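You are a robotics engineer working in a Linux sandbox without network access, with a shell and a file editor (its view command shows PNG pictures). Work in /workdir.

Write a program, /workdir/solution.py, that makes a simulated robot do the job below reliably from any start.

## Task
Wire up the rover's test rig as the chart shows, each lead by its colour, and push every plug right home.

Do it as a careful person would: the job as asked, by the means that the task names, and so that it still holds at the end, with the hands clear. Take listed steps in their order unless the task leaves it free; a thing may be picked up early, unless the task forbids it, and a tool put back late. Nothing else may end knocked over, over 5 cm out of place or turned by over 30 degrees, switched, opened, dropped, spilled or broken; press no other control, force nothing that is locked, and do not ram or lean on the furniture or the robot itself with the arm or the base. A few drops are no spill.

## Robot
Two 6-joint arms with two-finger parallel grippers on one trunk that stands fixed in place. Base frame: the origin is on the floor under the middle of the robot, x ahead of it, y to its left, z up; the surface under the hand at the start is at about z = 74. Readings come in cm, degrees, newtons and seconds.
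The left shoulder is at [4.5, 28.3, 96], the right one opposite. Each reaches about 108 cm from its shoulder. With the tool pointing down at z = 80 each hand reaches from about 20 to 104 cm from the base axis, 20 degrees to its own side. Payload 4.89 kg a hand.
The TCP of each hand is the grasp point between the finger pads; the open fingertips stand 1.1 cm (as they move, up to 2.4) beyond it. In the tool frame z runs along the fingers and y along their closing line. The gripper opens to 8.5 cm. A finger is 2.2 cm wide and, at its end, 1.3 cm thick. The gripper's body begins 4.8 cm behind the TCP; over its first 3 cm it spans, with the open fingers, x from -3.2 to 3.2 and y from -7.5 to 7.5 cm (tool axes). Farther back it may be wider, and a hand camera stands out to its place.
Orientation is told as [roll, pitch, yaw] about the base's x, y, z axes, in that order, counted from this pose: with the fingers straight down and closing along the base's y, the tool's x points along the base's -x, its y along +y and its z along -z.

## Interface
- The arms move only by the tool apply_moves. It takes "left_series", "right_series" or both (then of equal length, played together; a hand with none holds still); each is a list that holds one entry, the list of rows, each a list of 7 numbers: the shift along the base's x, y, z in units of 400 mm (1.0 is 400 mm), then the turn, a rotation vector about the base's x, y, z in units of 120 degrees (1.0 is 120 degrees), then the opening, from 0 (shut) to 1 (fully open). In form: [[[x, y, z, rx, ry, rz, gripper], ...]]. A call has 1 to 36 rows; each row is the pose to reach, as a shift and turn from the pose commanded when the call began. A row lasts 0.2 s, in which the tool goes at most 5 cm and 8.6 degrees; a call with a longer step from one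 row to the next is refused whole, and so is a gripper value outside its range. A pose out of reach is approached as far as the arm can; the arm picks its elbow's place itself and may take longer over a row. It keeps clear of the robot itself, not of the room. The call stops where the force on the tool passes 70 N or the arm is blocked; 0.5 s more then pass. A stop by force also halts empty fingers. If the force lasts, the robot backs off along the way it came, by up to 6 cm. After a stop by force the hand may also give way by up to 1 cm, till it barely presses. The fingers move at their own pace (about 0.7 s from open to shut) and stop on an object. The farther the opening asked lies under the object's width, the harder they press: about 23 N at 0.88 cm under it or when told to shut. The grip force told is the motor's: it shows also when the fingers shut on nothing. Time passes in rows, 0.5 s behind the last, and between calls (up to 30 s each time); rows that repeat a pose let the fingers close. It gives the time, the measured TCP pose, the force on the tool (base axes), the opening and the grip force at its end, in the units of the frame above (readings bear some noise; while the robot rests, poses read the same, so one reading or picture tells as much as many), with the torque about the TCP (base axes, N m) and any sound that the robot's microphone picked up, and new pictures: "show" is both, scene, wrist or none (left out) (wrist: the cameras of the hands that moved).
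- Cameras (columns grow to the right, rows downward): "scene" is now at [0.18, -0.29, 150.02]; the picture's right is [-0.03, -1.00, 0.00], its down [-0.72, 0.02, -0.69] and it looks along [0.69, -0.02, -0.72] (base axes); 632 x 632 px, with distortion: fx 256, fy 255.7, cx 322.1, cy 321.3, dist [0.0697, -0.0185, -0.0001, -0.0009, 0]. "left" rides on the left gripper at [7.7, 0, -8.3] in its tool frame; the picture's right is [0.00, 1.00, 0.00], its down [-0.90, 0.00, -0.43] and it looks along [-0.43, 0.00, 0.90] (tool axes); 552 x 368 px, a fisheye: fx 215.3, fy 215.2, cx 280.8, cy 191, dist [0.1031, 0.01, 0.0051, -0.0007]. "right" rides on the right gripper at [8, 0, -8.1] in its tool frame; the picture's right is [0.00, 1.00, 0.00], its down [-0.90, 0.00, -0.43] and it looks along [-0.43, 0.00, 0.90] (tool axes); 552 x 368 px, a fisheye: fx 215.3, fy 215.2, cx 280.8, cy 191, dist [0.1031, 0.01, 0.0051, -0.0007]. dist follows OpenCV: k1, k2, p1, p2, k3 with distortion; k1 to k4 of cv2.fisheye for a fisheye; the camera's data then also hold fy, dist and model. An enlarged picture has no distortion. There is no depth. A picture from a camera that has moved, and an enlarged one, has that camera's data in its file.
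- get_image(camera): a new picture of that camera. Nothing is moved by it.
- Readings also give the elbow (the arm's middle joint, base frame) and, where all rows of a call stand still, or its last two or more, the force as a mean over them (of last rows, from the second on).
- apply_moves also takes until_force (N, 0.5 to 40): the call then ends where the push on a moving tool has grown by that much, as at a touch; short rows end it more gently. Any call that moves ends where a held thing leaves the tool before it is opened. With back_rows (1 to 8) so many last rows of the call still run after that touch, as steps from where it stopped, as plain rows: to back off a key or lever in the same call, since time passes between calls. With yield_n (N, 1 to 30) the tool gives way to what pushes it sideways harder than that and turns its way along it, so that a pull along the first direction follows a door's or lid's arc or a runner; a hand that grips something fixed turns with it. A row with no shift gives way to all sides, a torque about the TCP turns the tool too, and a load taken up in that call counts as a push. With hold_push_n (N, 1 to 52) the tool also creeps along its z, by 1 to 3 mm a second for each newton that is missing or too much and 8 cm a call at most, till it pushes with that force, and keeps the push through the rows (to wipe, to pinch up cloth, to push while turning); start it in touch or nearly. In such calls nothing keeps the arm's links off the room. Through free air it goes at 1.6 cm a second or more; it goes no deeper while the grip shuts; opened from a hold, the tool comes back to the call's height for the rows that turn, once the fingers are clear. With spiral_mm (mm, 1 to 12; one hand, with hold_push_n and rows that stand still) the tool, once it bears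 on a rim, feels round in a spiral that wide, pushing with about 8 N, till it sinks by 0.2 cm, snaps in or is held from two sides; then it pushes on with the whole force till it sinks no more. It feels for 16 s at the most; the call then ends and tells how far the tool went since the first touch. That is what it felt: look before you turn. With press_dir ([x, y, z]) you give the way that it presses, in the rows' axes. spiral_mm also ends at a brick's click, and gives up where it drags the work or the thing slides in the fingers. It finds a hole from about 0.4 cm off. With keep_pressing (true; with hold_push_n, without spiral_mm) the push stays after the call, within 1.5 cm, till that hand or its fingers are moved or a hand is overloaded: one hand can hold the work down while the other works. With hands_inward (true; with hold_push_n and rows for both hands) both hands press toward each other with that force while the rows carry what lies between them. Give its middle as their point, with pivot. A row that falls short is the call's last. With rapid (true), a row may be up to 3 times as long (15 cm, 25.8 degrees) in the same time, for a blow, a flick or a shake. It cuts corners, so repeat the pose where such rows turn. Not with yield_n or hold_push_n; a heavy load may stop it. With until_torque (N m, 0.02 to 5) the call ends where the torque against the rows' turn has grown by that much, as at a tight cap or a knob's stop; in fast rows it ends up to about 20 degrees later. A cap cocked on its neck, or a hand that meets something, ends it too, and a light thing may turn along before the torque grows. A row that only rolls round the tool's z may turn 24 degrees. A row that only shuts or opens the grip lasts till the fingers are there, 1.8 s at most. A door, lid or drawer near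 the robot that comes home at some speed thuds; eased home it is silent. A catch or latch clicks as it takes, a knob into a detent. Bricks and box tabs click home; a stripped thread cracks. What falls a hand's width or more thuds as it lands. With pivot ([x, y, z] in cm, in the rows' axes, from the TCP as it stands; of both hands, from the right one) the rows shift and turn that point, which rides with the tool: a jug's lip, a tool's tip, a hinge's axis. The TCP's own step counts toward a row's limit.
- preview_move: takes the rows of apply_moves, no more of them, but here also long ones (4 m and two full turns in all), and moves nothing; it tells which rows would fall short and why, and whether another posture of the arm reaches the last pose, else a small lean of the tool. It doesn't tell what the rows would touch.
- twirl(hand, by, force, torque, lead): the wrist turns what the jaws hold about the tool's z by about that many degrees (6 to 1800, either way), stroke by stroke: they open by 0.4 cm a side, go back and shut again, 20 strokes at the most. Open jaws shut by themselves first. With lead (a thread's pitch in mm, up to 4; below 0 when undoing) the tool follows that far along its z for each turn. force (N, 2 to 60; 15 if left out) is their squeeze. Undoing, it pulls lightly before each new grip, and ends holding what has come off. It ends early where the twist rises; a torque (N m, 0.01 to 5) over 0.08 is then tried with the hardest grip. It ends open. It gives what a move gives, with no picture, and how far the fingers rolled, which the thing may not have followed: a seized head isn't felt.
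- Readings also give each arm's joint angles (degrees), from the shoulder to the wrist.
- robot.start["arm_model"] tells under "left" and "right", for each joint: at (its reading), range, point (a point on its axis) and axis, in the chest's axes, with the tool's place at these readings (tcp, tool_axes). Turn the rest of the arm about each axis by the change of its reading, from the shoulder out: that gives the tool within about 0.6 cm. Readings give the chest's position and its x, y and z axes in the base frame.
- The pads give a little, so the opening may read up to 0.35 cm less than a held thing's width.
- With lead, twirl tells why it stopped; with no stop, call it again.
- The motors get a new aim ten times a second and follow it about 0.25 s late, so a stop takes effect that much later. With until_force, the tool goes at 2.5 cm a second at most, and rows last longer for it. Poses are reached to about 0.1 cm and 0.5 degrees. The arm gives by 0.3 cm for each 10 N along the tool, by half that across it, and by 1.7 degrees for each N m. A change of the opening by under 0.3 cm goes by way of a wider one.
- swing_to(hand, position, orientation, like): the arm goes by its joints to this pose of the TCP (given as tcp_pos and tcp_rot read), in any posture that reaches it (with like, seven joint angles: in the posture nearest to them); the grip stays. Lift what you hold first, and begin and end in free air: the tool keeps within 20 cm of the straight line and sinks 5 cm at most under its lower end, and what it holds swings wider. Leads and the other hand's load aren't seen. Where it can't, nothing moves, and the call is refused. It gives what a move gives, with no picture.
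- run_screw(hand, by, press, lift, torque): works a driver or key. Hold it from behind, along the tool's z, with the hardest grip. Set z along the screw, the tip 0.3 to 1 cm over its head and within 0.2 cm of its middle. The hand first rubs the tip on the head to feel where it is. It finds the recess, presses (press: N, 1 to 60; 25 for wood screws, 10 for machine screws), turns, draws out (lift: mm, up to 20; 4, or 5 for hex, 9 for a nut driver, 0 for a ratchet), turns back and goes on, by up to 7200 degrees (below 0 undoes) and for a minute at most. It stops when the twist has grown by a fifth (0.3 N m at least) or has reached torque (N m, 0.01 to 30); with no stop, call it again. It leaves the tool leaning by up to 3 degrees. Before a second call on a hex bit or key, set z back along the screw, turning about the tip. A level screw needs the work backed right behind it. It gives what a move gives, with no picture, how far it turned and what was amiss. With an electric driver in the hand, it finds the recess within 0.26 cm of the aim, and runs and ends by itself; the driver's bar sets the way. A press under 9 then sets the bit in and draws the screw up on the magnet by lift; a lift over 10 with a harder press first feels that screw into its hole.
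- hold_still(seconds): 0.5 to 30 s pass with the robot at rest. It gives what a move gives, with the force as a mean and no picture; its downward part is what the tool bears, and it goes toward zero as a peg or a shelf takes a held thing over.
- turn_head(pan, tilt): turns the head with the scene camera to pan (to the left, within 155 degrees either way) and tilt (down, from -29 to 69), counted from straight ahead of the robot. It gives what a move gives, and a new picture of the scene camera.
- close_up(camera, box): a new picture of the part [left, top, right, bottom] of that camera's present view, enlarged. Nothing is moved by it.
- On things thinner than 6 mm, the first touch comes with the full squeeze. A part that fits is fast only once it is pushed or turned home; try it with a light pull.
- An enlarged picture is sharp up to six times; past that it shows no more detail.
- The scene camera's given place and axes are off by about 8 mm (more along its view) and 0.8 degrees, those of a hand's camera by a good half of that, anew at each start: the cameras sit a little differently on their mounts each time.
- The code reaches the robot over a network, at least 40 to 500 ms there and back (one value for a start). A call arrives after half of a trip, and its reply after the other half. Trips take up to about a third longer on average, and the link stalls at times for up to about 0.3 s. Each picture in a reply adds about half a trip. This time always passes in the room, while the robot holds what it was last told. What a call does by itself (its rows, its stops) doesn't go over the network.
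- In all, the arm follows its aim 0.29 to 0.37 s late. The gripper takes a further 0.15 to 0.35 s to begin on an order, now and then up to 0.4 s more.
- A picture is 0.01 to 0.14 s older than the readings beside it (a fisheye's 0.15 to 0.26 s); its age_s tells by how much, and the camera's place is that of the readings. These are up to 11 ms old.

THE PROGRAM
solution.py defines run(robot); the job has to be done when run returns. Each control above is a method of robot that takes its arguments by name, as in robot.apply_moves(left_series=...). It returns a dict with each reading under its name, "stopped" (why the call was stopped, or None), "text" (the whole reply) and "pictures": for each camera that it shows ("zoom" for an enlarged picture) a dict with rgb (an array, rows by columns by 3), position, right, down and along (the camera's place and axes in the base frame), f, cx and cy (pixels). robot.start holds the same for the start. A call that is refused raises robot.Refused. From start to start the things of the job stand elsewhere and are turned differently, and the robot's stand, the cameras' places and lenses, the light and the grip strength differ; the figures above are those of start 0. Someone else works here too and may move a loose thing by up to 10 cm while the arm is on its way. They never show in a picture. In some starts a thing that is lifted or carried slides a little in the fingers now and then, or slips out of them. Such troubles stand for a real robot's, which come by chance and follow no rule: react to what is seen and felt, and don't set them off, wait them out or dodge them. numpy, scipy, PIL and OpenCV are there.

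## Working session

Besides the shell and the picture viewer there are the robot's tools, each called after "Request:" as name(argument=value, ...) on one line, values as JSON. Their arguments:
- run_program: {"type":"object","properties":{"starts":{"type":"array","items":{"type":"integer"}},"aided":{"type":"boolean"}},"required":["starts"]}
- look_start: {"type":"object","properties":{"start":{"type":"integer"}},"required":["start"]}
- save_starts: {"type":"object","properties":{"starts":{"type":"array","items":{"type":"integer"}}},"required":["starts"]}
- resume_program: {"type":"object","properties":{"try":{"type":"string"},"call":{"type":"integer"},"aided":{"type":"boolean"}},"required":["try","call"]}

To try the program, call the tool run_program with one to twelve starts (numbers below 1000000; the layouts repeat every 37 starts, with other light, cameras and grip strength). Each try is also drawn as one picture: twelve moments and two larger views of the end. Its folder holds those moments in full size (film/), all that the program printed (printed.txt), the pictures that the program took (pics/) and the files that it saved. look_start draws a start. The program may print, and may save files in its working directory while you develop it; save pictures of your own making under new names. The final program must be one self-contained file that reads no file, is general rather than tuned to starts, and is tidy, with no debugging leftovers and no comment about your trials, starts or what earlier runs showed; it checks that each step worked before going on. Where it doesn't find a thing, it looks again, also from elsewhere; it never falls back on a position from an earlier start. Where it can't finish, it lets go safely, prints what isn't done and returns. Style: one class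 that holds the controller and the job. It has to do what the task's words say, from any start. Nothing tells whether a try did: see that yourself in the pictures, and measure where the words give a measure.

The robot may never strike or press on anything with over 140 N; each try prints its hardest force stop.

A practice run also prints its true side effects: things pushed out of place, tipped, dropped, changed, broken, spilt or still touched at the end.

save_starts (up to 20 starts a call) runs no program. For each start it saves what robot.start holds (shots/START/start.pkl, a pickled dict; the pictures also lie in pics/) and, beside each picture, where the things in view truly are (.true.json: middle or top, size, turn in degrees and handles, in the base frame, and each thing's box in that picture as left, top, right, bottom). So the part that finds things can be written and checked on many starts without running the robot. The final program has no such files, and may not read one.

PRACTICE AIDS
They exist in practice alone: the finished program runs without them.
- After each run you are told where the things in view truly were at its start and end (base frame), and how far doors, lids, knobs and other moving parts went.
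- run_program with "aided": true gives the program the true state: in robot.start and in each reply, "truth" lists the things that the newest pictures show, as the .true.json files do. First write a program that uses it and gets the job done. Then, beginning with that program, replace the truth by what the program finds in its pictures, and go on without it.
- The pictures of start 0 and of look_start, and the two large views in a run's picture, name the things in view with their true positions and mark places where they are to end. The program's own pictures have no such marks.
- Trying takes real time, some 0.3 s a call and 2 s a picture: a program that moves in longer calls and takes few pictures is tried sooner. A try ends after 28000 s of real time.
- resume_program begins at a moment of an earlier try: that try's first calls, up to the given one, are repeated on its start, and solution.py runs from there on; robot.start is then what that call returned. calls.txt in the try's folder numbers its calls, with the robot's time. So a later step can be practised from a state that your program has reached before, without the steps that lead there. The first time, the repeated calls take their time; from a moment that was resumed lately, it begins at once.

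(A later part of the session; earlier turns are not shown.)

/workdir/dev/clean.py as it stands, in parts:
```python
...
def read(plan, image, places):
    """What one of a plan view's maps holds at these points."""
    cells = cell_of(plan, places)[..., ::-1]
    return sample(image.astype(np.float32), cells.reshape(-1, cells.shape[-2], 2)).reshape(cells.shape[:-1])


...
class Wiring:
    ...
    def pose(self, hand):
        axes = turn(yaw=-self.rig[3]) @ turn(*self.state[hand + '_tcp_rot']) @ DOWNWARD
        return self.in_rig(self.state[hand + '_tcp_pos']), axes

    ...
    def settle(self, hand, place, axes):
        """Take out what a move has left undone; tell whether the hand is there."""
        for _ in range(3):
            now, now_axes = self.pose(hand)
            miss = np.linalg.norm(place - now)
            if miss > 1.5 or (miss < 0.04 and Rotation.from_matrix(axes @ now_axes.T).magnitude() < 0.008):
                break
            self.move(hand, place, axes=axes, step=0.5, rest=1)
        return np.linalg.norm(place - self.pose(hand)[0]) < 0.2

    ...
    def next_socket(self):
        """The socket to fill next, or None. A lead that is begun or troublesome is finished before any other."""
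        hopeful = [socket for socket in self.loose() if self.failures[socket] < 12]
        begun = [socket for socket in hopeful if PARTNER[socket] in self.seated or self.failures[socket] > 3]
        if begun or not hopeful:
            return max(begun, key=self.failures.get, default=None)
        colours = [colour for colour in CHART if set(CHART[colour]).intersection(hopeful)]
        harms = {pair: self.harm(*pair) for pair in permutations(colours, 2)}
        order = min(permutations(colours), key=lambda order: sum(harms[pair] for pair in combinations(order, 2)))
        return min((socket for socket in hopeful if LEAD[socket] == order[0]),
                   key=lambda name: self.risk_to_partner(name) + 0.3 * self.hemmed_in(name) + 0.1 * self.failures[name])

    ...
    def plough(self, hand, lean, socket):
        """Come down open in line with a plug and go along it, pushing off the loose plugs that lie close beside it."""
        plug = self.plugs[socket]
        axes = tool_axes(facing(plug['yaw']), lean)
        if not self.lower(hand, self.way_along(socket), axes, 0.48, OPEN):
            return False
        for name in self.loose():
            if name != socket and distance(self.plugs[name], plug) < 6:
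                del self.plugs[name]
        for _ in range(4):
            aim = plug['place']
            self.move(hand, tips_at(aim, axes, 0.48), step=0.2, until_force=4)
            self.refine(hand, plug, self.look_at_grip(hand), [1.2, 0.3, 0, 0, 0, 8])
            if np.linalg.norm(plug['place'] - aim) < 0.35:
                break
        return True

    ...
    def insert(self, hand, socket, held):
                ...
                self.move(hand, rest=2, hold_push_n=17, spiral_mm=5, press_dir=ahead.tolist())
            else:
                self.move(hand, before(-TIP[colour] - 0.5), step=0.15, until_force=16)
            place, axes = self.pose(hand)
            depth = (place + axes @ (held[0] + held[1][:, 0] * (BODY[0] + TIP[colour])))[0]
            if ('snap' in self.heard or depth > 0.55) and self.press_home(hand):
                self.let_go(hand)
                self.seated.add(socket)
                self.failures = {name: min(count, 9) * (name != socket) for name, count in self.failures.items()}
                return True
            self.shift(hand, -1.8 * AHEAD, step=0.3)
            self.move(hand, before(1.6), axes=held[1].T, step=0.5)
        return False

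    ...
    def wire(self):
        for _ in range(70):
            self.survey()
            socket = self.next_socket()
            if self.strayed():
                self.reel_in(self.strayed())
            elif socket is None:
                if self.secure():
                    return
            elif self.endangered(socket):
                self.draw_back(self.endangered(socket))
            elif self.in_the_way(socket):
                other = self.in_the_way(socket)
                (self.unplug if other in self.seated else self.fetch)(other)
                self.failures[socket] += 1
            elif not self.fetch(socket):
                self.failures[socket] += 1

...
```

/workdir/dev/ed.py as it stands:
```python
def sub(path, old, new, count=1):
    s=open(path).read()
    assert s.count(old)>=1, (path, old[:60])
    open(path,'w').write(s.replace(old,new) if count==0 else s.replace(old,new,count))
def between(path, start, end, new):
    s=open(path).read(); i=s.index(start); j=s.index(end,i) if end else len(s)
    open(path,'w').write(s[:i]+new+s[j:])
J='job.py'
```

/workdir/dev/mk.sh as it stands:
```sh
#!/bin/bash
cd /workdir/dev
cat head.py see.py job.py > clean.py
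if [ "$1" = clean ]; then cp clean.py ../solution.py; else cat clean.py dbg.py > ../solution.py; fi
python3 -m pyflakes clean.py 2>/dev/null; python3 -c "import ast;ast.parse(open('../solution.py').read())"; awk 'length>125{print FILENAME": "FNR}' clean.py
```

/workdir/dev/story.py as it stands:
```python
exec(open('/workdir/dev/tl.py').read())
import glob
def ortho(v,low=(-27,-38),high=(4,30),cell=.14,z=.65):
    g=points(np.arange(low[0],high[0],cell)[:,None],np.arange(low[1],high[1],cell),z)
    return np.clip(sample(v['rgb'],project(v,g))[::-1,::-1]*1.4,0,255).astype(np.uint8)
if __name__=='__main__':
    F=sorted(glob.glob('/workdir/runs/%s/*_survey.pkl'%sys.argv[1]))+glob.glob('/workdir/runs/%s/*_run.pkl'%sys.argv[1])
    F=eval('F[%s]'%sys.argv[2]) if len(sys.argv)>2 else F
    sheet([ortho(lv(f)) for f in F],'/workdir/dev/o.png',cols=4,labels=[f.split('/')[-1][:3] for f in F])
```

View /workdir/dev/o.png

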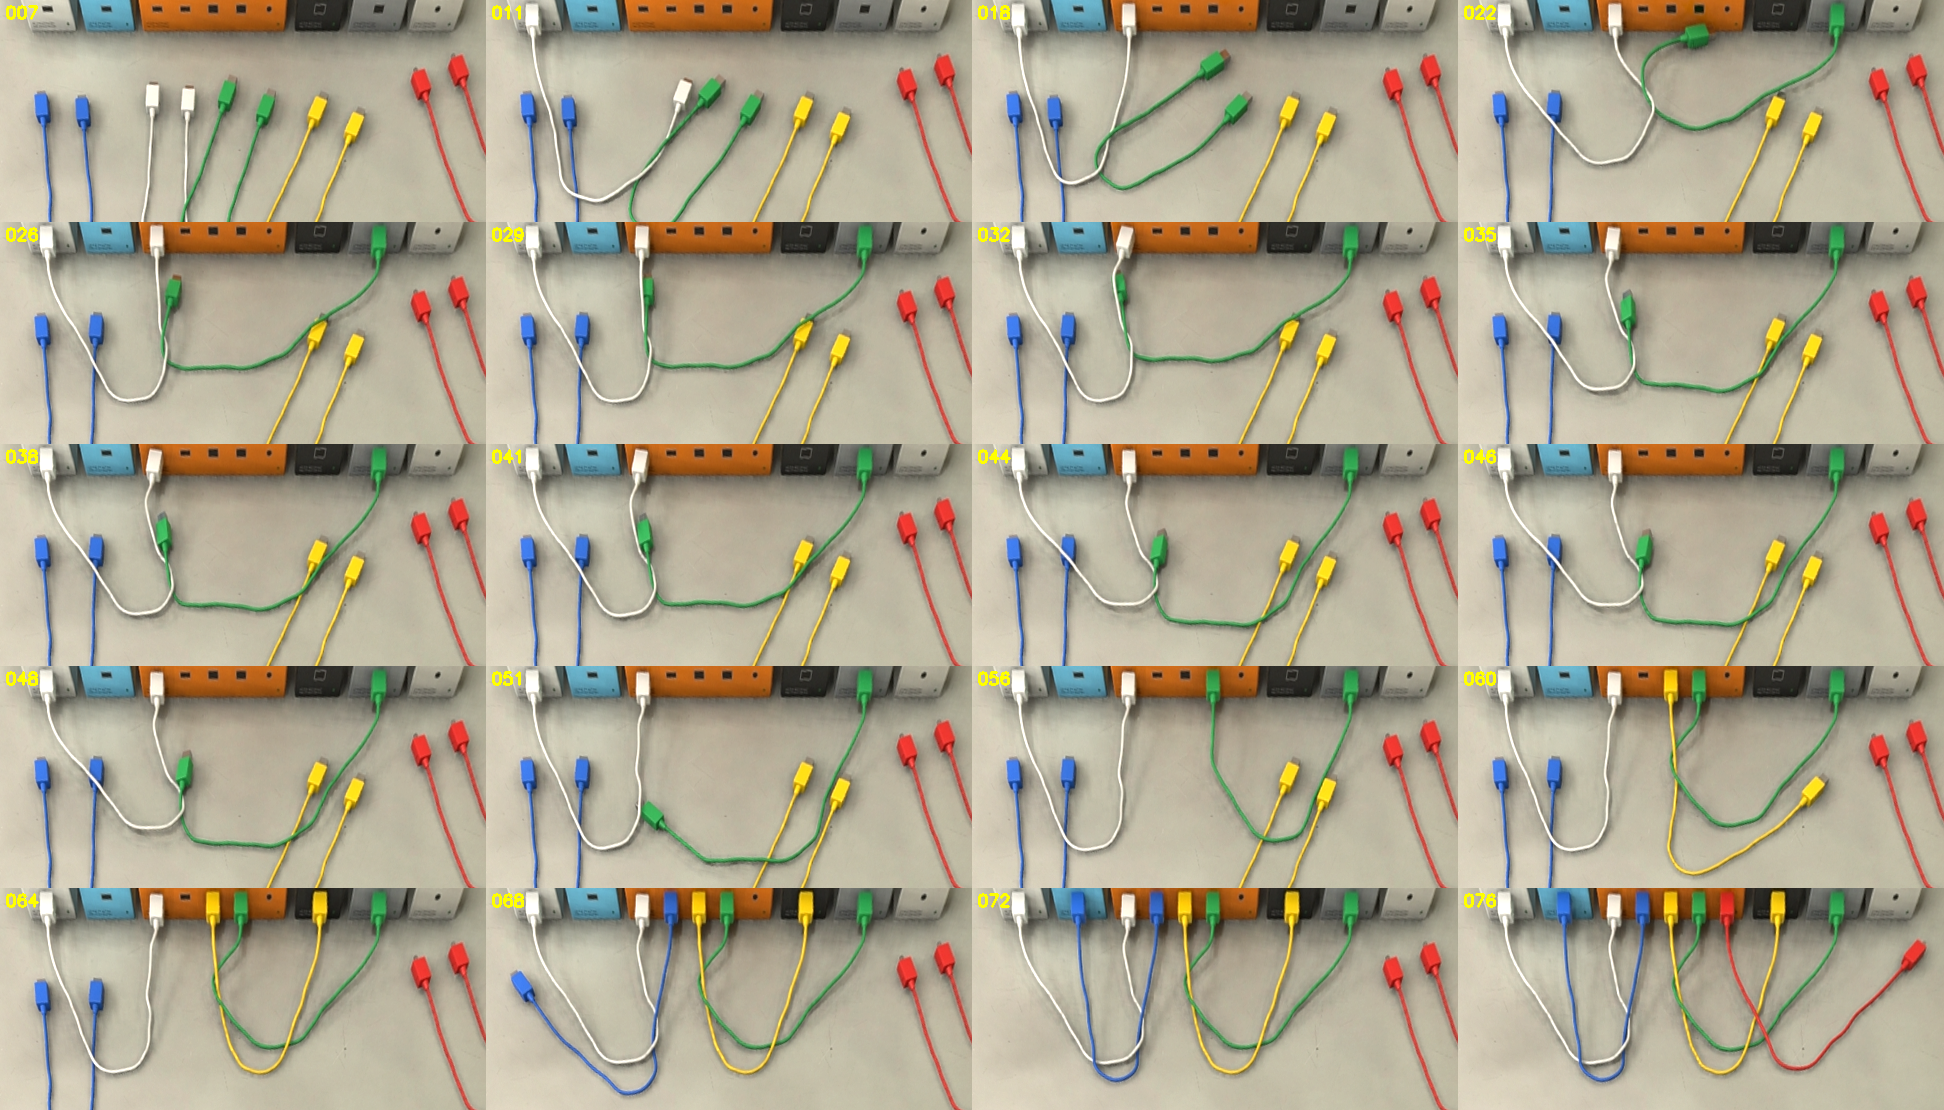

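```bash
cd /workdir/dev; python3 - <<'E'
exec(open('ed.py').read())
sub(J,"""        for _ in range(3):
            now, now_axes""","""        for _ in range(4):
            now, now_axes""")
sub(J,"(miss < 0.04 and","(miss < 0.07 and")
sub(J,"return np.linalg.norm(place - self.pose(hand)[0]) < 0.2","return np.linalg.norm(place - self.pose(hand)[0]) < 0.3")
sub(J,"if self.failures[socket] < 12]","if self.failures[socket] < 18]")
sub(J,"min(count, 9) * (name","min(count, 12) * (name")
sub(J,"for _ in range(70):","for _ in range(90):")
E
./mk.sh; for f in head see job dbg; do cp $f.py ${f}_v14.py; done; grep -B3 -A3 spiral ../runs/03[6-9]*/log.txt | grep -E "until_force:16|spiral" | cut -c9-230; python3 -c "print([ (n, n%37) for n in (4471,4508,4545,4582,4619,4460,4497,4449,4443,4462,4466,4447)])"
```

```text
036_start1113/log.txt: 274 c133      mv l {hold_push_n:17 spiral_mm:5} ([-1.44 22.37  4.85] R[1.9 1.7 0.1]) F [-1.7  1.1 -0.3] gap 1.79 stopped in row 3 (left hand): it sank and bears again, or is held from two sides; the 
037_start1132/log.txt: 124 c63      mv r {hold_push_n:17 spiral_mm:5} ([ -1.45 -22.52   4.77] R[-0.9  3.  -0.1]) F [-0.4  0.8  0.4] gap 1.80 stopped in row 3 (right hand): it sank and bears again, or is held from two sides
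038_start1140/log.txt: 114 c61      mv l {hold_push_n:17 spiral_mm:5} ([-1.41 22.45  4.83] R[0.8 3.6 0.2]) F [-2.  -0.1  0. ] gap 1.78 stopped in row 3 (left hand): it sank and bears again, or is held from two sides; the c
038_start2227/log.txt: 476 c217      mv l {hold_push_n:17 spiral_mm:5} ([-1.47 14.44  4.81] R[ 0.2  2.8 -0.2]) F [-1.1 -0.3  0.7] gap 1.80 stopped in row 3 (left hand): it sank and bears again, or is held from two sides; t
038_start2243/log.txt: 709 c335      mv l {hold_push_n:17 spiral_mm:5} ([-1.49 14.51  4.75] R[0.2 2.2 0. ]) F [-1.3 -0.2 -0.3] gap 1.79 stopped in row 3 (left hand): it sank and bears again, or is held from two sides; the 
038_start2251/log.txt: 616 c300      mv l {hold_push_n:17 spiral_mm:5} ([-1.51  3.75  4.82] R[0.5 3.1 0.2]) F [-3.3 -0.4  0.2] gap 1.79 stopped in row 3 (left hand): it sank and bears again, or is held from two sides; the 
038_start2251/log.txt- 618 c301      mv l {until_force:16.70} ([-1.51  3.75  4.82] R[0.7 3.3 0.2]) F [-2.1  1.3 -0.3] gap 1.79 stopped in row 6 (left hand): the force on the tool changed by as much as was asked; the comman
039_start3360/log.txt: 355 c156      mv r {hold_push_n:17 spiral_mm:5} ([-1.37  3.84  5.09] R[-1.   4.2 -0. ]) F [-1.6 -1.3  0.4] gap 1.81 stopped in row 3 (right hand): it sank and bears again, or is held from two sides; 
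[(4471, 31), (4508, 31), (4545, 31), (4582, 31), (4619, 31), (4460, 20), (4497, 20), (4449, 9), (4443, 3), (4462, 22), (4466, 26), (4447, 7)]
```

Request:
run_program(starts=[4471,4508,4545,4582,4619,4460,4497,4449,4443,4462,4466,4447], aided=true)

```text
start 4471: the program ran to its end; ended at 1464 s after 678 calls; force stops 0; side effects: none; picture: runs/040_start4471/film.png
truly, at the start (base frame, cm): white lead middle [66.7, 8.2, 74.4]; white plug middle [79.3, 10.0, 74.6], turned -93.0 degrees; white plug middle [78.8, 5.0, 74.6], turned -94.0 degrees; blue lead middle [70.1, 23.0, 74.3]; blue plug middle [82.7, 25.0, 74.6], turned -93.0 degrees; blue plug middle [82.3, 19.4, 74.6], turned -93.0 degrees; yellow lead middle [65.1, -10.6, 74.3]; yellow plug middle [77.8, -13.0, 74.6], turned -113.0 degrees; yellow plug middle [75.6, -18.1, 74.6], turned -113.0 degrees; green lead middle [67.2, 1.2, 74.4]; green plug middle [80.0, -0.4, 74.6], turned -109.0 degrees; green plug middle [78.1, -5.8, 74.6], turned -111.0 degrees; red lead middle [70.8, -34.4, 74.3]; red plug middle [81.5, -27.5, 74.6], turned -70.0 degrees; red plug middle [83.4, -32.7, 74.6], turned -70.0 degrees
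truly, at the end (base frame, cm): white lead middle [77.1, 13.9, 75.4]; white plug middle [87.9, 24.0, 76.8], turned -90.0 degrees; white plug middle [87.9, 9.1, 76.8], turned -90.0 degrees; blue lead middle [75.7, 10.8, 75.3]; blue plug middle [87.9, 16.0, 76.8], turned -90.0 degrees; blue plug middle [87.9, 5.3, 76.8], turned -90.0 degrees; yellow lead middle [76.0, -6.0, 75.2]; yellow plug middle [88.1, 1.5, 76.8], turned -90.0 degrees; yellow plug middle [88.1, -13.0, 76.8], turned -90.0 degrees; green lead middle [77.3, -9.1, 75.3]; green plug middle [88.1, -2.3, 76.8], turned -90.0 degrees; green plug middle [88.1, -21.0, 76.8], turned -90.0 degrees; red lead middle [76.8, -17.4, 75.4]; red plug middle [87.9, -6.1, 76.7], turned -90.0 degrees; red plug middle [88.0, -29.0, 76.8], turned -90.0 degrees
stress False throw False
All ten plugs are home.
t=1464 ['DRIVE', 'DRIVE', 'DRIVE', 'DRIVE', 'DRIVE', 'DRIVE', 'DRIVE', 'DRIVE', 'GPS', 'RADIO']

start 4508: the program ran to its end; ended at 1015 s after 472 calls; force stops 0; side effects: none; picture: runs/040_start4508/film.png
truly, at the start (base frame, cm): white lead middle [66.7, 8.2, 74.4]; white plug middle [79.3, 10.0, 74.6], turned -92.0 degrees; white plug middle [78.8, 5.1, 74.6], turned -94.0 degrees; blue lead middle [70.1, 23.0, 74.3]; blue plug middle [82.7, 25.0, 74.6], turned -93.0 degrees; blue plug middle [82.3, 19.5, 74.6], turned -93.0 degrees; yellow lead middle [65.1, -10.6, 74.3]; yellow plug middle [77.8, -12.9, 74.6], turned -113.0 degrees; yellow plug middle [75.6, -18.1, 74.6], turned -113.0 degrees; green lead middle [67.2, 1.2, 74.4]; green plug middle [80.0, -0.4, 74.6], turned -109.0 degrees; green plug middle [78.1, -5.7, 74.6], turned -111.0 degrees; red lead middle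 [70.8, -34.4, 74.3]; red plug middle [81.5, -27.4, 74.6], turned -70.0 degrees; red plug middle [83.5, -32.7, 74.6], turned -70.0 degrees
truly, at the end (base frame, cm): white lead middle [80.9, 10.1, 75.8]; white plug middle [87.9, 24.0, 76.8], turned -90.0 degrees; white plug middle [87.9, 9.1, 76.8], turned -90.0 degrees; blue lead middle [75.7, 10.4, 75.4]; blue plug middle [87.9, 16.0, 76.8], turned -90.0 degrees; blue plug middle [87.9, 5.3, 76.8], turned -90.0 degrees; yellow lead middle [76.0, -6.0, 75.2]; yellow plug middle [88.1, 1.5, 76.8], turned -90.0 degrees; yellow plug middle [88.2, -13.0, 76.8], turned -90.0 degrees; green lead middle [77.3, -9.0, 75.2]; green plug middle [88.1, -2.2, 76.8], turned -90.0 degrees; green plug middle [88.2, -20.9, 76.8], turned -90.0 degrees; red lead middle [76.9, -17.4, 75.4]; red plug middle [88.0, -6.1, 76.8], turned -90.0 degrees; red plug middle [88.0, -29.0, 76.8], turned -90.0 degrees
stress False throw False
All ten plugs are home.
t=1014 ['DRIVE']

start 4545: the program ran to its end; ended at 1178 s after 497 calls; force stops 0; side effects: none; picture: runs/040_start4545/film.png
truly, at the start (base frame, cm): white lead middle [66.7, 8.2, 74.4]; white plug middle [79.3, 10.0, 74.6], turned -93.0 degrees; white plug middle [78.8, 5.0, 74.6], turned -94.0 degrees; blue lead middle [70.1, 23.0, 74.3]; blue plug middle [82.7, 25.0, 74.6], turned -93.0 degrees; blue plug middle [82.3, 19.4, 74.6], turned -93.0 degrees; yellow lead middle [65.1, -10.6, 74.3]; yellow plug middle [77.8, -13.0, 74.6], turned -113.0 degrees; yellow plug middle [75.6, -18.1, 74.6], turned -113.0 degrees; green lead middle [67.2, 1.2, 74.4]; green plug middle [80.0, -0.4, 74.6], turned -109.0 degrees; green plug middle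 [78.1, -5.8, 74.6], turned -111.0 degrees; red lead middle [70.8, -34.4, 74.3]; red plug middle [81.5, -27.5, 74.6], turned -70.0 degrees; red plug middle [83.4, -32.7, 74.6], turned -70.0 degrees
truly, at the end (base frame, cm): white lead middle [80.7, 10.2, 75.6]; white plug middle [87.9, 24.0, 76.8], turned -90.0 degrees; white plug middle [87.9, 9.1, 76.8], turned -90.0 degrees; blue lead middle [75.7, 10.3, 75.3]; blue plug middle [87.9, 16.0, 76.8], turned -90.0 degrees; blue plug middle [87.9, 5.3, 76.8], turned -90.0 degrees; yellow lead middle [76.0, -5.9, 75.1]; yellow plug middle [88.1, 1.5, 76.8], turned -90.0 degrees; yellow plug middle [88.1, -13.0, 76.8], turned -90.0 degrees; green lead middle [77.4, -9.0, 75.2]; green plug middle [88.1, -2.3, 76.8], turned -90.0 degrees; green plug middle [88.1, -21.0, 76.8], turned -90.0 degrees; red lead middle [76.8, -17.4, 75.4]; red plug middle [88.0, -6.1, 76.8], turned -90.0 degrees; red plug middle [88.0, -29.0, 76.8], turned -90.0 degrees
stress False throw False
All ten plugs are home.
t=1177 ['DRIVE', 'DRIVE']

start 4582: the program ran to its end; ended at 984 s after 421 calls; force stops 0; side effects: none; picture: runs/040_start4582/film.png
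truly, at the start (base frame, cm): white lead middle [66.7, 8.2, 74.4]; white plug middle [79.3, 10.0, 74.6], turned -93.0 degrees; white plug middle [78.8, 5.0, 74.6], turned -94.0 degrees; blue lead middle [70.1, 23.0, 74.3]; blue plug middle [82.7, 25.0, 74.6], turned -93.0 degrees; blue plug middle [82.3, 19.4, 74.6], turned -93.0 degrees; yellow lead middle [65.1, -10.6, 74.3]; yellow plug middle [77.8, -13.0, 74.6], turned -113.0 degrees; yellow plug middle [75.6, -18.1, 74.6], turned -113.0 degrees; green lead middle [67.2, 1.2, 74.4]; green plug middle [80.0, -0.4, 74.6], turned -109.0 degrees; green plug middle [78.1, -5.8, 74.6], turned -111.0 degrees; red lead middle [70.8, -34.4, 74.3]; red plug middle [81.5, -27.5, 74.6], turned -70.0 degrees; red plug middle [83.4, -32.7, 74.6], turned -70.0 degrees
truly, at the end (base frame, cm): white lead middle [76.6, 14.2, 75.3]; white plug middle [88.0, 24.0, 76.8], turned -90.0 degrees; white plug middle [88.0, 9.1, 76.8], turned -90.0 degrees; blue lead middle [75.7, 10.9, 75.3]; blue plug middle [87.9, 16.0, 76.8], turned -90.0 degrees; blue plug middle [87.9, 5.3, 76.8], turned -90.0 degrees; yellow lead middle [76.1, -6.7, 75.4]; yellow plug middle [88.1, 1.5, 76.8], turned -90.0 degrees; yellow plug middle [88.1, -13.0, 76.8], turned -90.0 degrees; green lead middle [76.6, -10.0, 75.3]; green plug middle [88.1, -2.3, 76.8], turned -90.0 degrees; green plug middle [88.1, -21.0, 76.8], turned -90.0 degrees; red lead middle [76.8, -17.4, 75.6]; red plug middle [88.0, -6.1, 76.8], turned -90.0 degrees; red plug middle [87.9, -29.0, 76.9], turned -90.0 degrees
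stress False throw False
All ten plugs are home.
t=984 ['DRIVE']

start 4619: the program ran to its end; ended at 935 s after 428 calls; force stops 0; side effects: none; picture: runs/040_start4619/film.png
truly, at the start (base frame, cm): white lead middle [66.7, 8.2, 74.4]; white plug middle [79.3, 10.0, 74.6], turned -92.0 degrees; white plug middle [78.8, 5.1, 74.6], turned -94.0 degrees; blue lead middle [70.1, 23.0, 74.3]; blue plug middle [82.7, 25.0, 74.6], turned -93.0 degrees; blue plug middle [82.3, 19.5, 74.6], turned -93.0 degrees; yellow lead middle [65.1, -10.6, 74.3]; yellow plug middle [77.8, -12.9, 74.6], turned -113.0 degrees; yellow plug middle [75.6, -18.1, 74.6], turned -113.0 degrees; green lead middle [67.2, 1.2, 74.4]; green plug middle [80.0, -0.4, 74.6], turned -109.0 degrees; green plug middle [78.1, -5.7, 74.6], turned -111.0 degrees; red lead middle [70.8, -34.4, 74.3]; red plug middle [81.5, -27.4, 74.6], turned -70.0 degrees; red plug middle [83.5, -32.7, 74.6], turned -70.0 degrees
truly, at the end (base frame, cm): white lead middle [80.3, 10.3, 75.6]; white plug middle [87.9, 24.0, 76.8], turned -90.0 degrees; white plug middle [87.9, 9.1, 76.7], turned -90.0 degrees; blue lead middle [75.7, 10.3, 75.4]; blue plug middle [87.9, 16.1, 76.8], turned -90.0 degrees; blue plug middle [87.9, 5.3, 76.8], turned -90.0 degrees; yellow lead middle [76.0, -6.0, 75.2]; yellow plug middle [88.1, 1.5, 76.8], turned -90.0 degrees; yellow plug middle [88.2, -13.0, 76.8], turned -90.0 degrees; green lead middle [77.3, -9.1, 75.2]; green plug middle [88.1, -2.2, 76.8], turned -90.0 degrees; green plug middle [88.2, -20.9, 76.8], turned -90.0 degrees; red lead middle [76.8, -17.4, 75.4]; red plug middle [88.0, -6.1, 76.8], turned -90.0 degrees; red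 plug middle [88.0, -29.0, 76.8], turned -90.0 degrees
stress False throw False
All ten plugs are home.
t=935 ['DRIVE', 'DRIVE']

start 4460: the program ran to its end; ended at 1044 s after 479 calls; force stops 0; side effects: none; picture: runs/040_start4460/film.png
truly, at the start (base frame, cm): white lead middle [56.4, 17.3, 74.3]; white plug middle [68.9, 19.3, 74.6], turned -94.0 degrees; white plug middle [68.6, 13.7, 74.6], turned -94.0 degrees; blue lead middle [59.9, 29.7, 74.3]; blue plug middle [72.5, 31.3, 74.6], turned -95.0 degrees; blue plug middle [72.0, 25.7, 74.6], turned -95.0 degrees; yellow lead middle [59.7, -14.8, 74.4]; yellow plug middle [68.6, -5.5, 74.6], turned -59.0 degrees; yellow plug middle [71.7, -10.2, 74.6], turned -56.0 degrees; green lead middle [55.0, 3.0, 74.3]; green plug middle [67.6, 6.0, 74.6], turned -89.0 degrees; green plug middle [67.7, 0.4, 74.6], turned -89.0 degrees; red lead middle [52.5, -16.1, 74.4]; red plug middle [65.6, -16.7, 74.6], turned -100.0 degrees; red plug middle [63.6, -21.7, 74.7], turned -103.0 degrees
truly, at the end (base frame, cm): white lead middle [66.2, 19.8, 75.3]; white plug middle [77.9, 29.0, 76.8], turned -90.0 degrees; white plug middle [78.0, 14.1, 76.8], turned -90.0 degrees; blue lead middle [65.8, 16.8, 75.4]; blue plug middle [77.9, 21.0, 76.8], turned -90.0 degrees; blue plug middle [77.9, 10.3, 76.8], turned -90.0 degrees; yellow lead middle [66.3, -2.0, 75.4]; yellow plug middle [78.1, 6.5, 76.8], turned -90.0 degrees; yellow plug middle [78.1, -8.0, 76.8], turned -90.0 degrees; green lead middle [66.4, -5.4, 75.5]; green plug middle [78.1, 2.7, 76.8], turned -90.0 degrees; green plug middle [78.1, -16.0, 76.8], turned -90.0 degrees; red lead middle [67.0, -12.8, 75.2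]; red plug middle [78.0, -1.1, 76.8], turned -90.0 degrees; red plug middle [78.0, -24.0, 76.8], turned -90.0 degrees
stress False throw False
All ten plugs are home.
t=1044 ['POWER', 'POWER', 'POWER']

start 4497: the program ran to its end; ended at 1156 s after 517 calls; force stops 0; side effects: none; picture: runs/040_start4497/film.png
truly, at the start (base frame, cm): white lead middle [56.4, 17.3, 74.3]; white plug middle [68.9, 19.3, 74.6], turned -94.0 degrees; white plug middle [68.6, 13.7, 74.6], turned -94.0 degrees; blue lead middle [59.9, 29.7, 74.3]; blue plug middle [72.5, 31.3, 74.6], turned -95.0 degrees; blue plug middle [72.0, 25.7, 74.6], turned -95.0 degrees; yellow lead middle [59.7, -14.8, 74.4]; yellow plug middle [68.6, -5.5, 74.6], turned -59.0 degrees; yellow plug middle [71.7, -10.2, 74.6], turned -56.0 degrees; green lead middle [55.0, 3.0, 74.3]; green plug middle [67.6, 6.0, 74.6], turned -89.0 degrees; green plug middle [67.7, 0.4, 74.6], turned -89.0 degrees; red lead middle [52.5, -16.1, 74.4]; red plug middle [65.6, -16.7, 74.6], turned -100.0 degrees; red plug middle [63.6, -21.7, 74.7], turned -103.0 degrees
truly, at the end (base frame, cm): white lead middle [66.2, 19.7, 75.3]; white plug middle [77.9, 29.0, 76.8], turned -90.0 degrees; white plug middle [77.9, 14.1, 76.8], turned -90.0 degrees; blue lead middle [65.8, 16.7, 75.4]; blue plug middle [77.9, 21.0, 76.8], turned -90.0 degrees; blue plug middle [77.9, 10.3, 76.8], turned -90.0 degrees; yellow lead middle [66.3, -0.2, 75.3]; yellow plug middle [78.1, 6.5, 76.8], turned -90.0 degrees; yellow plug middle [78.1, -8.0, 76.8], turned -90.0 degrees; green lead middle [66.3, -6.6, 75.3]; green plug middle [78.1, 2.7, 76.8], turned -90.0 degrees; green plug middle [78.1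, -16.0, 76.8], turned -90.0 degrees; red lead middle [67.0, -12.9, 75.2]; red plug middle [78.0, -1.1, 76.8], turned -90.0 degrees; red plug middle [78.0, -24.0, 76.8], turned -90.0 degrees
stress False throw False
All ten plugs are home.
t=1155 ['DRIVER unit', 'POWER', 'POWER', 'POWER']

start 4449: the program ran to its end; ended at 1430 s after 676 calls; force stops 0; side effects: none; picture: runs/040_start4449/film.png
truly, at the start (base frame, cm): white lead middle [61.4, 18.9, 74.4]; white plug middle [73.9, 15.0, 74.6], turned -118.0 degrees; white plug middle [70.4, 10.4, 74.6], turned -117.0 degrees; blue lead middle [57.4, 23.4, 74.3]; blue plug middle [69.8, 26.8, 74.6], turned -87.0 degrees; blue plug middle [69.9, 21.8, 74.7], turned -85.0 degrees; yellow lead middle [66.7, -8.3, 74.3]; yellow plug middle [79.0, -4.4, 74.6], turned -85.0 degrees; yellow plug middle [79.5, -10.0, 74.6], turned -85.0 degrees; green lead middle [66.0, 4.2, 74.3]; green plug middle [78.2, 9.5, 74.6], turned -89.0 degrees; green plug middle [78.3, 3.9, 74.6], turned -89.0 degrees; red lead middle [57.2, -24.8, 74.3]; red plug middle [69.0, -19.8, 74.6], turned -80.0 degrees; red plug middle [70.0, -25.3, 74.6], turned -80.0 degrees
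truly, at the end (base frame, cm): white lead middle [72.1, 19.2, 75.8]; white plug middle [82.9, 29.0, 76.8], turned -90.0 degrees; white plug middle [82.9, 14.1, 76.8], turned -90.0 degrees; blue lead middle [72.6, 19.9, 75.6]; blue plug middle [82.9, 21.0, 76.8], turned -90.0 degrees; blue plug middle [82.9, 10.3, 76.8], turned -90.0 degrees; yellow lead middle [71.4, -2.5, 75.3]; yellow plug middle [83.1, 6.5, 76.8], turned -90.0 degrees; yellow plug middle [83.1, -8.0, 76.8], turned -90.0 degrees; green lead middle [71.4, -6.4, 75.3]; green plug middle [83.1, 2.7, 76.8], turned -90.0 degrees; green plug middle [83.1, -16.0, 76.8], turned -90.0 degrees; red lead middle [71.9, -12.5, 75.4]; red plug middle [83.0, -1.1, 76.8], turned -90.0 degrees; red plug middle [83.0, -24.0, 76.8], turned -90.0 degrees
stress False throw False
All ten plugs are home.
t=1429 ['GPS unit', 'GPS unit', 'GPS unit']

start 4443: the program ran to its end; ended at 916 s after 420 calls; force stops 0; side effects: none; picture: runs/040_start4443/film.png
truly, at the start (base frame, cm): white lead middle [59.9, 9.5, 74.4]; white plug middle [72.3, 7.1, 74.6], turned -111.0 degrees; white plug middle [70.3, 1.9, 74.6], turned -113.0 degrees; blue lead middle [59.4, 17.3, 74.4]; blue plug middle [72.0, 19.6, 74.6], turned -91.0 degrees; blue plug middle [71.6, 14.3, 74.6], turned -95.0 degrees; yellow lead middle [55.3, -21.8, 74.3]; yellow plug middle [66.5, -15.0, 74.6], turned -75.0 degrees; yellow plug middle [68.0, -20.7, 74.7], turned -70.0 degrees; green lead middle [57.3, -3.2, 74.3]; green plug middle [70.2, -2.9, 74.6], turned -101.0 degrees; green plug middle [69.1, -8.4, 74.6], turned -101.0 degrees; red lead middle [60.5, -26.6, 74.4]; red plug middle [72.2, -31.9, 74.6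], turned -121.0 degrees; red plug middle [68.7, -36.2, 74.6], turned -126.0 degrees
truly, at the end (base frame, cm): white lead middle [69.4, 7.0, 75.7]; white plug middle [77.9, 19.0, 76.8], turned -90.0 degrees; white plug middle [77.9, 4.1, 76.8], turned -90.0 degrees; blue lead middle [66.6, 7.0, 75.5]; blue plug middle [77.9, 11.1, 76.8], turned -90.0 degrees; blue plug middle [77.9, 0.3, 76.8], turned -90.0 degrees; yellow lead middle [66.8, -11.4, 75.5]; yellow plug middle [78.1, -3.5, 76.8], turned -89.0 degrees; yellow plug middle [78.1, -18.0, 76.8], turned -90.0 degrees; green lead middle [66.5, -15.3, 75.3]; green plug middle [78.2, -7.2, 76.8], turned -90.0 degrees; green plug middle [78.2, -25.9, 76.8], turned -90.0 degrees; red lead middle [67.0, -21.2, 75.9]; red plug middle [78.0, -11.1, 76.8], turned -90.0 degrees; red plug middle [78.0, -34.0, 76.8], turned -90.0 degrees
stress False throw False
All ten plugs are home.
t=915 []

start 4462: the program ran to its end; ended at 902 s after 411 calls; force stops 0; side effects: none; picture: runs/040_start4462/film.png
truly, at the start (base frame, cm): white lead middle [60.4, 20.6, 75.9]; white plug middle [72.5, 20.5, 74.9], turned -148.0 degrees; white plug middle [72.3, 16.4, 74.9], turned -7.0 degrees; blue lead middle [57.2, 30.3, 74.3]; blue plug middle [69.7, 32.8, 74.6], turned -91.0 degrees; blue plug middle [69.6, 27.2, 74.6], turned -91.0 degrees; yellow lead middle [62.0, -1.4, 74.3]; yellow plug middle [73.8, -6.7, 74.6], turned -127.0 degrees; yellow plug middle [70.5, -11.2, 74.6], turned -127.0 degrees; green lead middle [61.5, 12.4, 74.3]; green plug middle [74.1, 8.8, 74.6], turned -114.0 degrees; green plug middle [71.1, 4.1, 74.6], turned -118.0 degrees; red lead middle [62.8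, -29.5, 74.3]; red plug middle [74.0, -23.5, 74.6], turned -75.0 degrees; red plug middle [75.5, -28.9, 74.6], turned -75.0 degrees
truly, at the end (base frame, cm): white lead middle [66.0, 21.0, 75.3]; white plug middle [77.9, 29.0, 76.8], turned -90.0 degrees; white plug middle [77.9, 14.1, 76.8], turned -90.0 degrees; blue lead middle [65.7, 15.8, 75.4]; blue plug middle [77.9, 21.0, 76.8], turned -90.0 degrees; blue plug middle [77.9, 10.3, 76.8], turned -90.0 degrees; yellow lead middle [66.1, -1.7, 75.3]; yellow plug middle [78.1, 6.5, 76.8], turned -90.0 degrees; yellow plug middle [78.1, -8.0, 76.8], turned -90.0 degrees; green lead middle [66.5, -5.2, 75.4]; green plug middle [78.1, 2.7, 76.8], turned -90.0 degrees; green plug middle [78.1, -16.0, 76.8], turned -90.0 degrees; red lead middle [66.9, -12.5, 75.4]; red plug middle [78.0, -1.1, 76.8], turned -90.0 degrees; red plug middle [78.0, -24.0, 76.8], turned -90.0 degrees
stress False throw False
All ten plugs are home.
t=902 ['GPS unit']

start 4466: the program ran to its end; ended at 1059 s after 410 calls; force stops 0; side effects: none; picture: runs/040_start4466/film.png
truly, at the start (base frame, cm): white lead middle [57.9, 6.3, 74.3]; white plug middle [67.0, 15.2, 74.6], turned -58.0 degrees; white plug middle [70.0, 10.5, 74.7], turned -59.0 degrees; blue lead middle [61.2, 31.0, 74.3]; blue plug middle [73.4, 27.3, 74.6], turned -120.0 degrees; blue plug middle [70.7, 22.4, 74.6], turned -120.0 degrees; yellow lead middle [56.3, -9.3, 74.3]; yellow plug middle [68.6, -5.5, 74.6], turned -86.0 degrees; yellow plug middle [69.1, -11.1, 74.6], turned -86.0 degrees; green lead middle [58.3, 6.9, 74.5]; green plug middle [72.0, 4.6, 74.6], turned -102.0 degrees; green plug middle [67.3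, -0.9, 74.7], turned -111.0 degrees; red lead middle [59.1, -26.4, 74.3]; red plug middle [70.3, -20.4, 74.6], turned -75.0 degrees; red plug middle [71.8, -25.8, 74.6], turned -75.0 degrees
truly, at the end (base frame, cm): white lead middle [66.2, 19.9, 75.3]; white plug middle [77.9, 29.0, 76.8], turned -90.0 degrees; white plug middle [77.9, 14.1, 76.8], turned -90.0 degrees; blue lead middle [65.8, 16.8, 75.5]; blue plug middle [77.9, 21.0, 76.8], turned -90.0 degrees; blue plug middle [77.9, 10.3, 76.8], turned -90.0 degrees; yellow lead middle [66.2, -1.7, 75.3]; yellow plug middle [78.1, 6.5, 76.8], turned -90.0 degrees; yellow plug middle [78.1, -7.9, 76.8], turned -90.0 degrees; green lead middle [66.5, -5.3, 75.4]; green plug middle [78.1, 2.7, 76.8], turned -90.0 degrees; green plug middle [78.2, -16.0, 76.8], turned -90.0 degrees; red lead middle [66.9, -12.4, 75.4]; red plug middle [78.0, -1.1, 76.8], turned -90.0 degrees; red plug middle [78.0, -24.0, 76.8], turned -90.0 degrees
stress False throw False
All ten plugs are home.
t=1058 []

start 4447: the program ran to its end; ended at 1076 s after 481 calls; force stops 0; side effects: none; picture: runs/040_start4447/film.png
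truly, at the start (base frame, cm): white lead middle [71.2, 21.1, 74.3]; white plug middle [83.9, 20.9, 74.6], turned -103.0 degrees; white plug middle [82.6, 15.5, 74.6], turned -103.0 degrees; blue lead middle [63.0, 25.7, 74.4]; blue plug middle [75.8, 25.7, 74.6], turned -103.0 degrees; blue plug middle [74.5, 20.2, 74.6], turned -104.0 degrees; yellow lead middle [63.0, -8.5, 74.3]; yellow plug middle [75.6, -2.3, 74.6], turned -67.0 degrees; yellow plug middle [73.4, -5.7, 74.6], turned -52.0 degrees; green lead middle [72.6, 3.3, 74.3]; green plug middle [84.4, 2.9, 74.6], turned -89.0 degrees; green plug middle [84.5, -2.7, 74.6], turned -89.0 degrees; red lead middle [72.1, -15.8, 74.3]; red plug middle [84.8, -14.1, 74.6], turned -95.0 degrees; red plug middle [84.1, -19.5, 74.6], turned -100.0 degrees
truly, at the end (base frame, cm): white lead middle [76.0, 26.6, 75.3]; white plug middle [87.9, 34.0, 76.8], turned -90.0 degrees; white plug middle [87.9, 19.1, 76.7], turned -90.0 degrees; blue lead middle [75.7, 20.1, 75.2]; blue plug middle [87.9, 26.0, 76.8], turned -90.0 degrees; blue plug middle [87.9, 15.3, 76.8], turned -90.0 degrees; yellow lead middle [76.0, 3.5, 75.3]; yellow plug middle [88.1, 11.5, 76.8], turned -90.0 degrees; yellow plug middle [88.1, -3.0, 76.8], turned -90.0 degrees; green lead middle [77.0, 0.9, 75.3]; green plug middle [88.1, 7.7, 76.8], turned -90.0 degrees; green plug middle [88.1, -11.0, 76.8], turned -90.0 degrees; red lead middle [76.8, -7.4, 75.5]; red plug middle [88.0, 3.9, 76.8], turned -90.0 degrees; red plug middle [88.0, -19.0, 76.9], turned -90.0 degrees
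stress False throw False
All ten plugs are home.
t=1076 ['CAM']
```

```bash
cd /workdir/dev; python3 acts.py 040_start4449 | cut -c1-330; echo; python3 acts.py 040_start4471 | sed -n 5,19p | cut -c1-230; python3 story.py 040_start4449 -20:
```

```text
1 (DRIVER unit) g[-6.12 -2.5 ] y3 s0.77 {risk:0.13 room:2.12} hov{} grip [-0.12 -0. 0. ] 0.72 2.15 pT1.80 <F8.30 STOP> HOME
5 (DRIVE) g[-6.12 2.62] y30 s0.75 {risk:0.00 room:2.64} hov{} grip [-0.12 -0. 0. ] 32.08 2.73 pT1.80 HOME
9 (GPS unit) w[-10.5 8.62] y-30 s0.78 {risk:0.02 room:2.18} hov{} grip [-0.12 0. 0. ] -28.33 2.06 pT1.81 HOME
13 (GPS) w[-13.12 3. ] y-45 s0.80 {risk:0.00 room:8.97} hov{} grip [-0.12 0. 0. ] -44.90 9.07 pT1.80 HOME
17 DRAW_BACK RADIO unit hov{} grip [-0.12 -0. 0. ] 5.32 2.08 TOW pT0.24 tow=None
20 (RADIO) y[-5.62 -11. ] y0 s0.78 {risk:0.19 room:3.45} hov{} grip [-0.12 0. 0. ] 0.63 3.45 pT1.82 <F6.81 STOP> HOME
24 (RADIO unit) y[-8.12 -20.62] y-24 s0.45 {risk:0.00 room:2.33} hov{green:[2.37 0. ]} grip [-0.12 -0. 0. ] -27.56 2.41 way [0. 1.5 0. ] brush=T pT1.80 HOME
29 (POWER) r[-15.38 -26.38] y9 s0.80 {risk:0.00 room:1.89} hov{} grip [-0.12 -0. 0. ] 10.34 1.98 pT1.79 HOME
33 (12 V unit) r[-13.5 -31.75] y-57 s0.82 {risk:0.00 room:9.00} hov{} grip [-0.12 0. 0. ] -59.16 9.08 pT1.82 HOME
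37 (CAM) b[-9.5 21.5] y9 s0.68 {risk:0.41 room:-0.28} hov{blue:[0. 0.12] white:[1.92 0. ]} hem grip [-0.12 -0. 0. ] -3.78 -0.23 way along 0.75 PLOUGH=T pT1.81 <F6 pop> HOME
42 (CAMERA unit) b[-12.62 24.62] y60 s0.87 {risk:0.00 room:4.74} hov{} grip [-0.12 -0. 0. ] 60.30 4.76 pT1.79 HOME
48 pT0.00 <F30> spot [-9. 22.] pT1.80 pF2.58 pF2.56 pT1.79 pT1.79 pT1.80 pT1.79 pT1.81 pT1.80
71 (GPS unit) w[-7. 4.12] y162 s0.44 {risk:0.00 room:0.50} hov lost
73 (GPS unit) w[-7. 4.12] y162 s0.44 {risk:0.00 room:0.50} hov lost TOW pT0.21 tow=None
76 (GPS unit) w[-2.38 9.88] y72 s0.53 {risk:0.00 room:-1.84} hov{white:[0. 0.23]} hem grip [-0.9 0.2 0. ] 60.00 -1.03 way along None TOW pT0.19 tow=None
79 UNPLUG GPS pT1.82 <F30 pop> spot [-10. -1.]
80 (GPS unit) w[-10.88 4.38] y60 s0.77 {risk:2.71 room:2.10} hov{blue:[0. 2.39]} grip [-0.12 0. 0. ] 52.76 1.51 way [0. 0. 0.] brush=T pT1.82 HOME
85 (GPS) w[-10.12 8.25] y-93 s0.87 {risk:0.00 room:2.89} hov{blue:[0. 4.56]} grip [-0.12 -0. 0. ] -88.14 3.06 way [ 0. -0.5 0. ] brush=T pT1.83 HOME
90 pT1.82 pT1.78 pT1.81 pT1.80 pT1.80 pT1.80 <F8 STOP> pF2.56 pT1.80 pT1.80 pT1.79

15 (DRIVER unit) g[-11.12 -7. ] y-39 s0.78 {risk:0.20 room:2.71} hov{} grip [-0.12 0. 0. ] -41.87 2.60 pT1.79 HOME
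19 (DRIVE) g[-1.62 -1.75] y-72 s0.60 {risk:0.00 room:-2.59} hov{} hem grip [-0.9 -0. 0. ] -44.00 -1.95 way along None TOW pT0.25 tow=None
22 (DRIVE) g[-7. 6.38] y-18 s0.72 {risk:0.00 room:0.26} hov{white:[0. 4.75]} grip [-0.12 0. 0. ] -12.00 0.74 way [ 0. -0.75 0. ] brush=T pF2.57
25 (DRIVE) g[-6.75 8.38] y0 s0.52 {risk:0.00 room:0.57} hov{white:[2.62 0. ]} grip [-0.12 0. 0. ] 0.00 0.55 way [ 0. -1.75 0. ] brush=T pT0.03
28 (DRIVE) g[-5.62 10.75] y12 s0.60 {risk:0.00 room:0.28} hov{white:[2.24 2.77]} grip [-0.12 0. 0. ] 12.00 0.36 TOW pT0.27 tow=None
31 (DRIVE) g[-7.62 7.25] y-3 s0.73 {risk:0.00 room:1.41} hov{white:[0. 4.47]} grip [-0.12 0. 0. ] -0.08 1.77 way [ 0.25 -0.5 0. ] brush=T pF2.61
34 UNPLUG GPS pT1.83 <F30 pop> spot [-9. 4.]
35 (DRIVE) g[-11.38 6. ] y-12 s0.70 {risk:0.00 room:2.39} hov{white:[0. 1.69]} grip [-0.12 -0. 0. ] -12.00 2.64 way [-0.25 -1. 0. ] brush=T pF2.58
38 (DRIVE) g[-9.5 7.62] y-3 s0.58 {risk:0.00 room:2.09} hov{white:[2.47 0.78]} grip [-0.12 0. 0. ] 0.00 2.48 TOW pT0.25 tow=None
41 (DRIVE) g[-9.88 3.75] y-12 s0.76 {risk:0.00 room:2.67} hov{white:[0. 3.01]} grip [-0.12 -0. 0. ] -12.00 2.87 way [ 0. -0.75 0. ] brush=T pF2.60
44 (DRIVE) g[-9.5 5.38] y-9 s0.80 {risk:0.00 room:2.70} hov{white:[0. 2.72]} grip [-0.12 0. 0. ] -9.31 2.85 way [ 0. -0.75 0. ] brush=T pT1.79 <F6.30 STOP> HOME
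49 SEARCH white (GPS) w[-1.5 2. ] y63 s0.48 {risk:0.00 room:-2.56} hov{} hem grip [-0.9 0.2 0. ] 63.26 -2.68 way along None TOW pT0.29 tow=None
56 (GPS) w[-9.12 -4.25] y-51 s0.71 {risk:0.00 room:0.92} hov{green:[0. 5.35]} grip [-0.12 -0. 0. ] -40.68 1.62 way [0. 0. 0.] brush=T pT1.80 <F6.21 STOP> HOME
61 (RADIO) y[-14. -17.25] y-30 s0.82 {risk:0.19 room:-0.48} hov{yellow:[0. 1.14] green:[0. 3.13]} hem grip [-0.9 0.2 0. ] -32.06 -0.49 way along -2.25 PLOUGH=T pT1.95 pT1.80
66 (RADIO) y[-13.25 -18. ] y-36 s0.59 {risk:0.41 room:0.34} hov{yellow:[0. 2.48] green:[2.24 0. ]} grip [-0.9 0. 0. ] -38.62 0.54 way [0. 2.5 0. ] brush=T pT1.80 <F6.60 STOP> HOME
```

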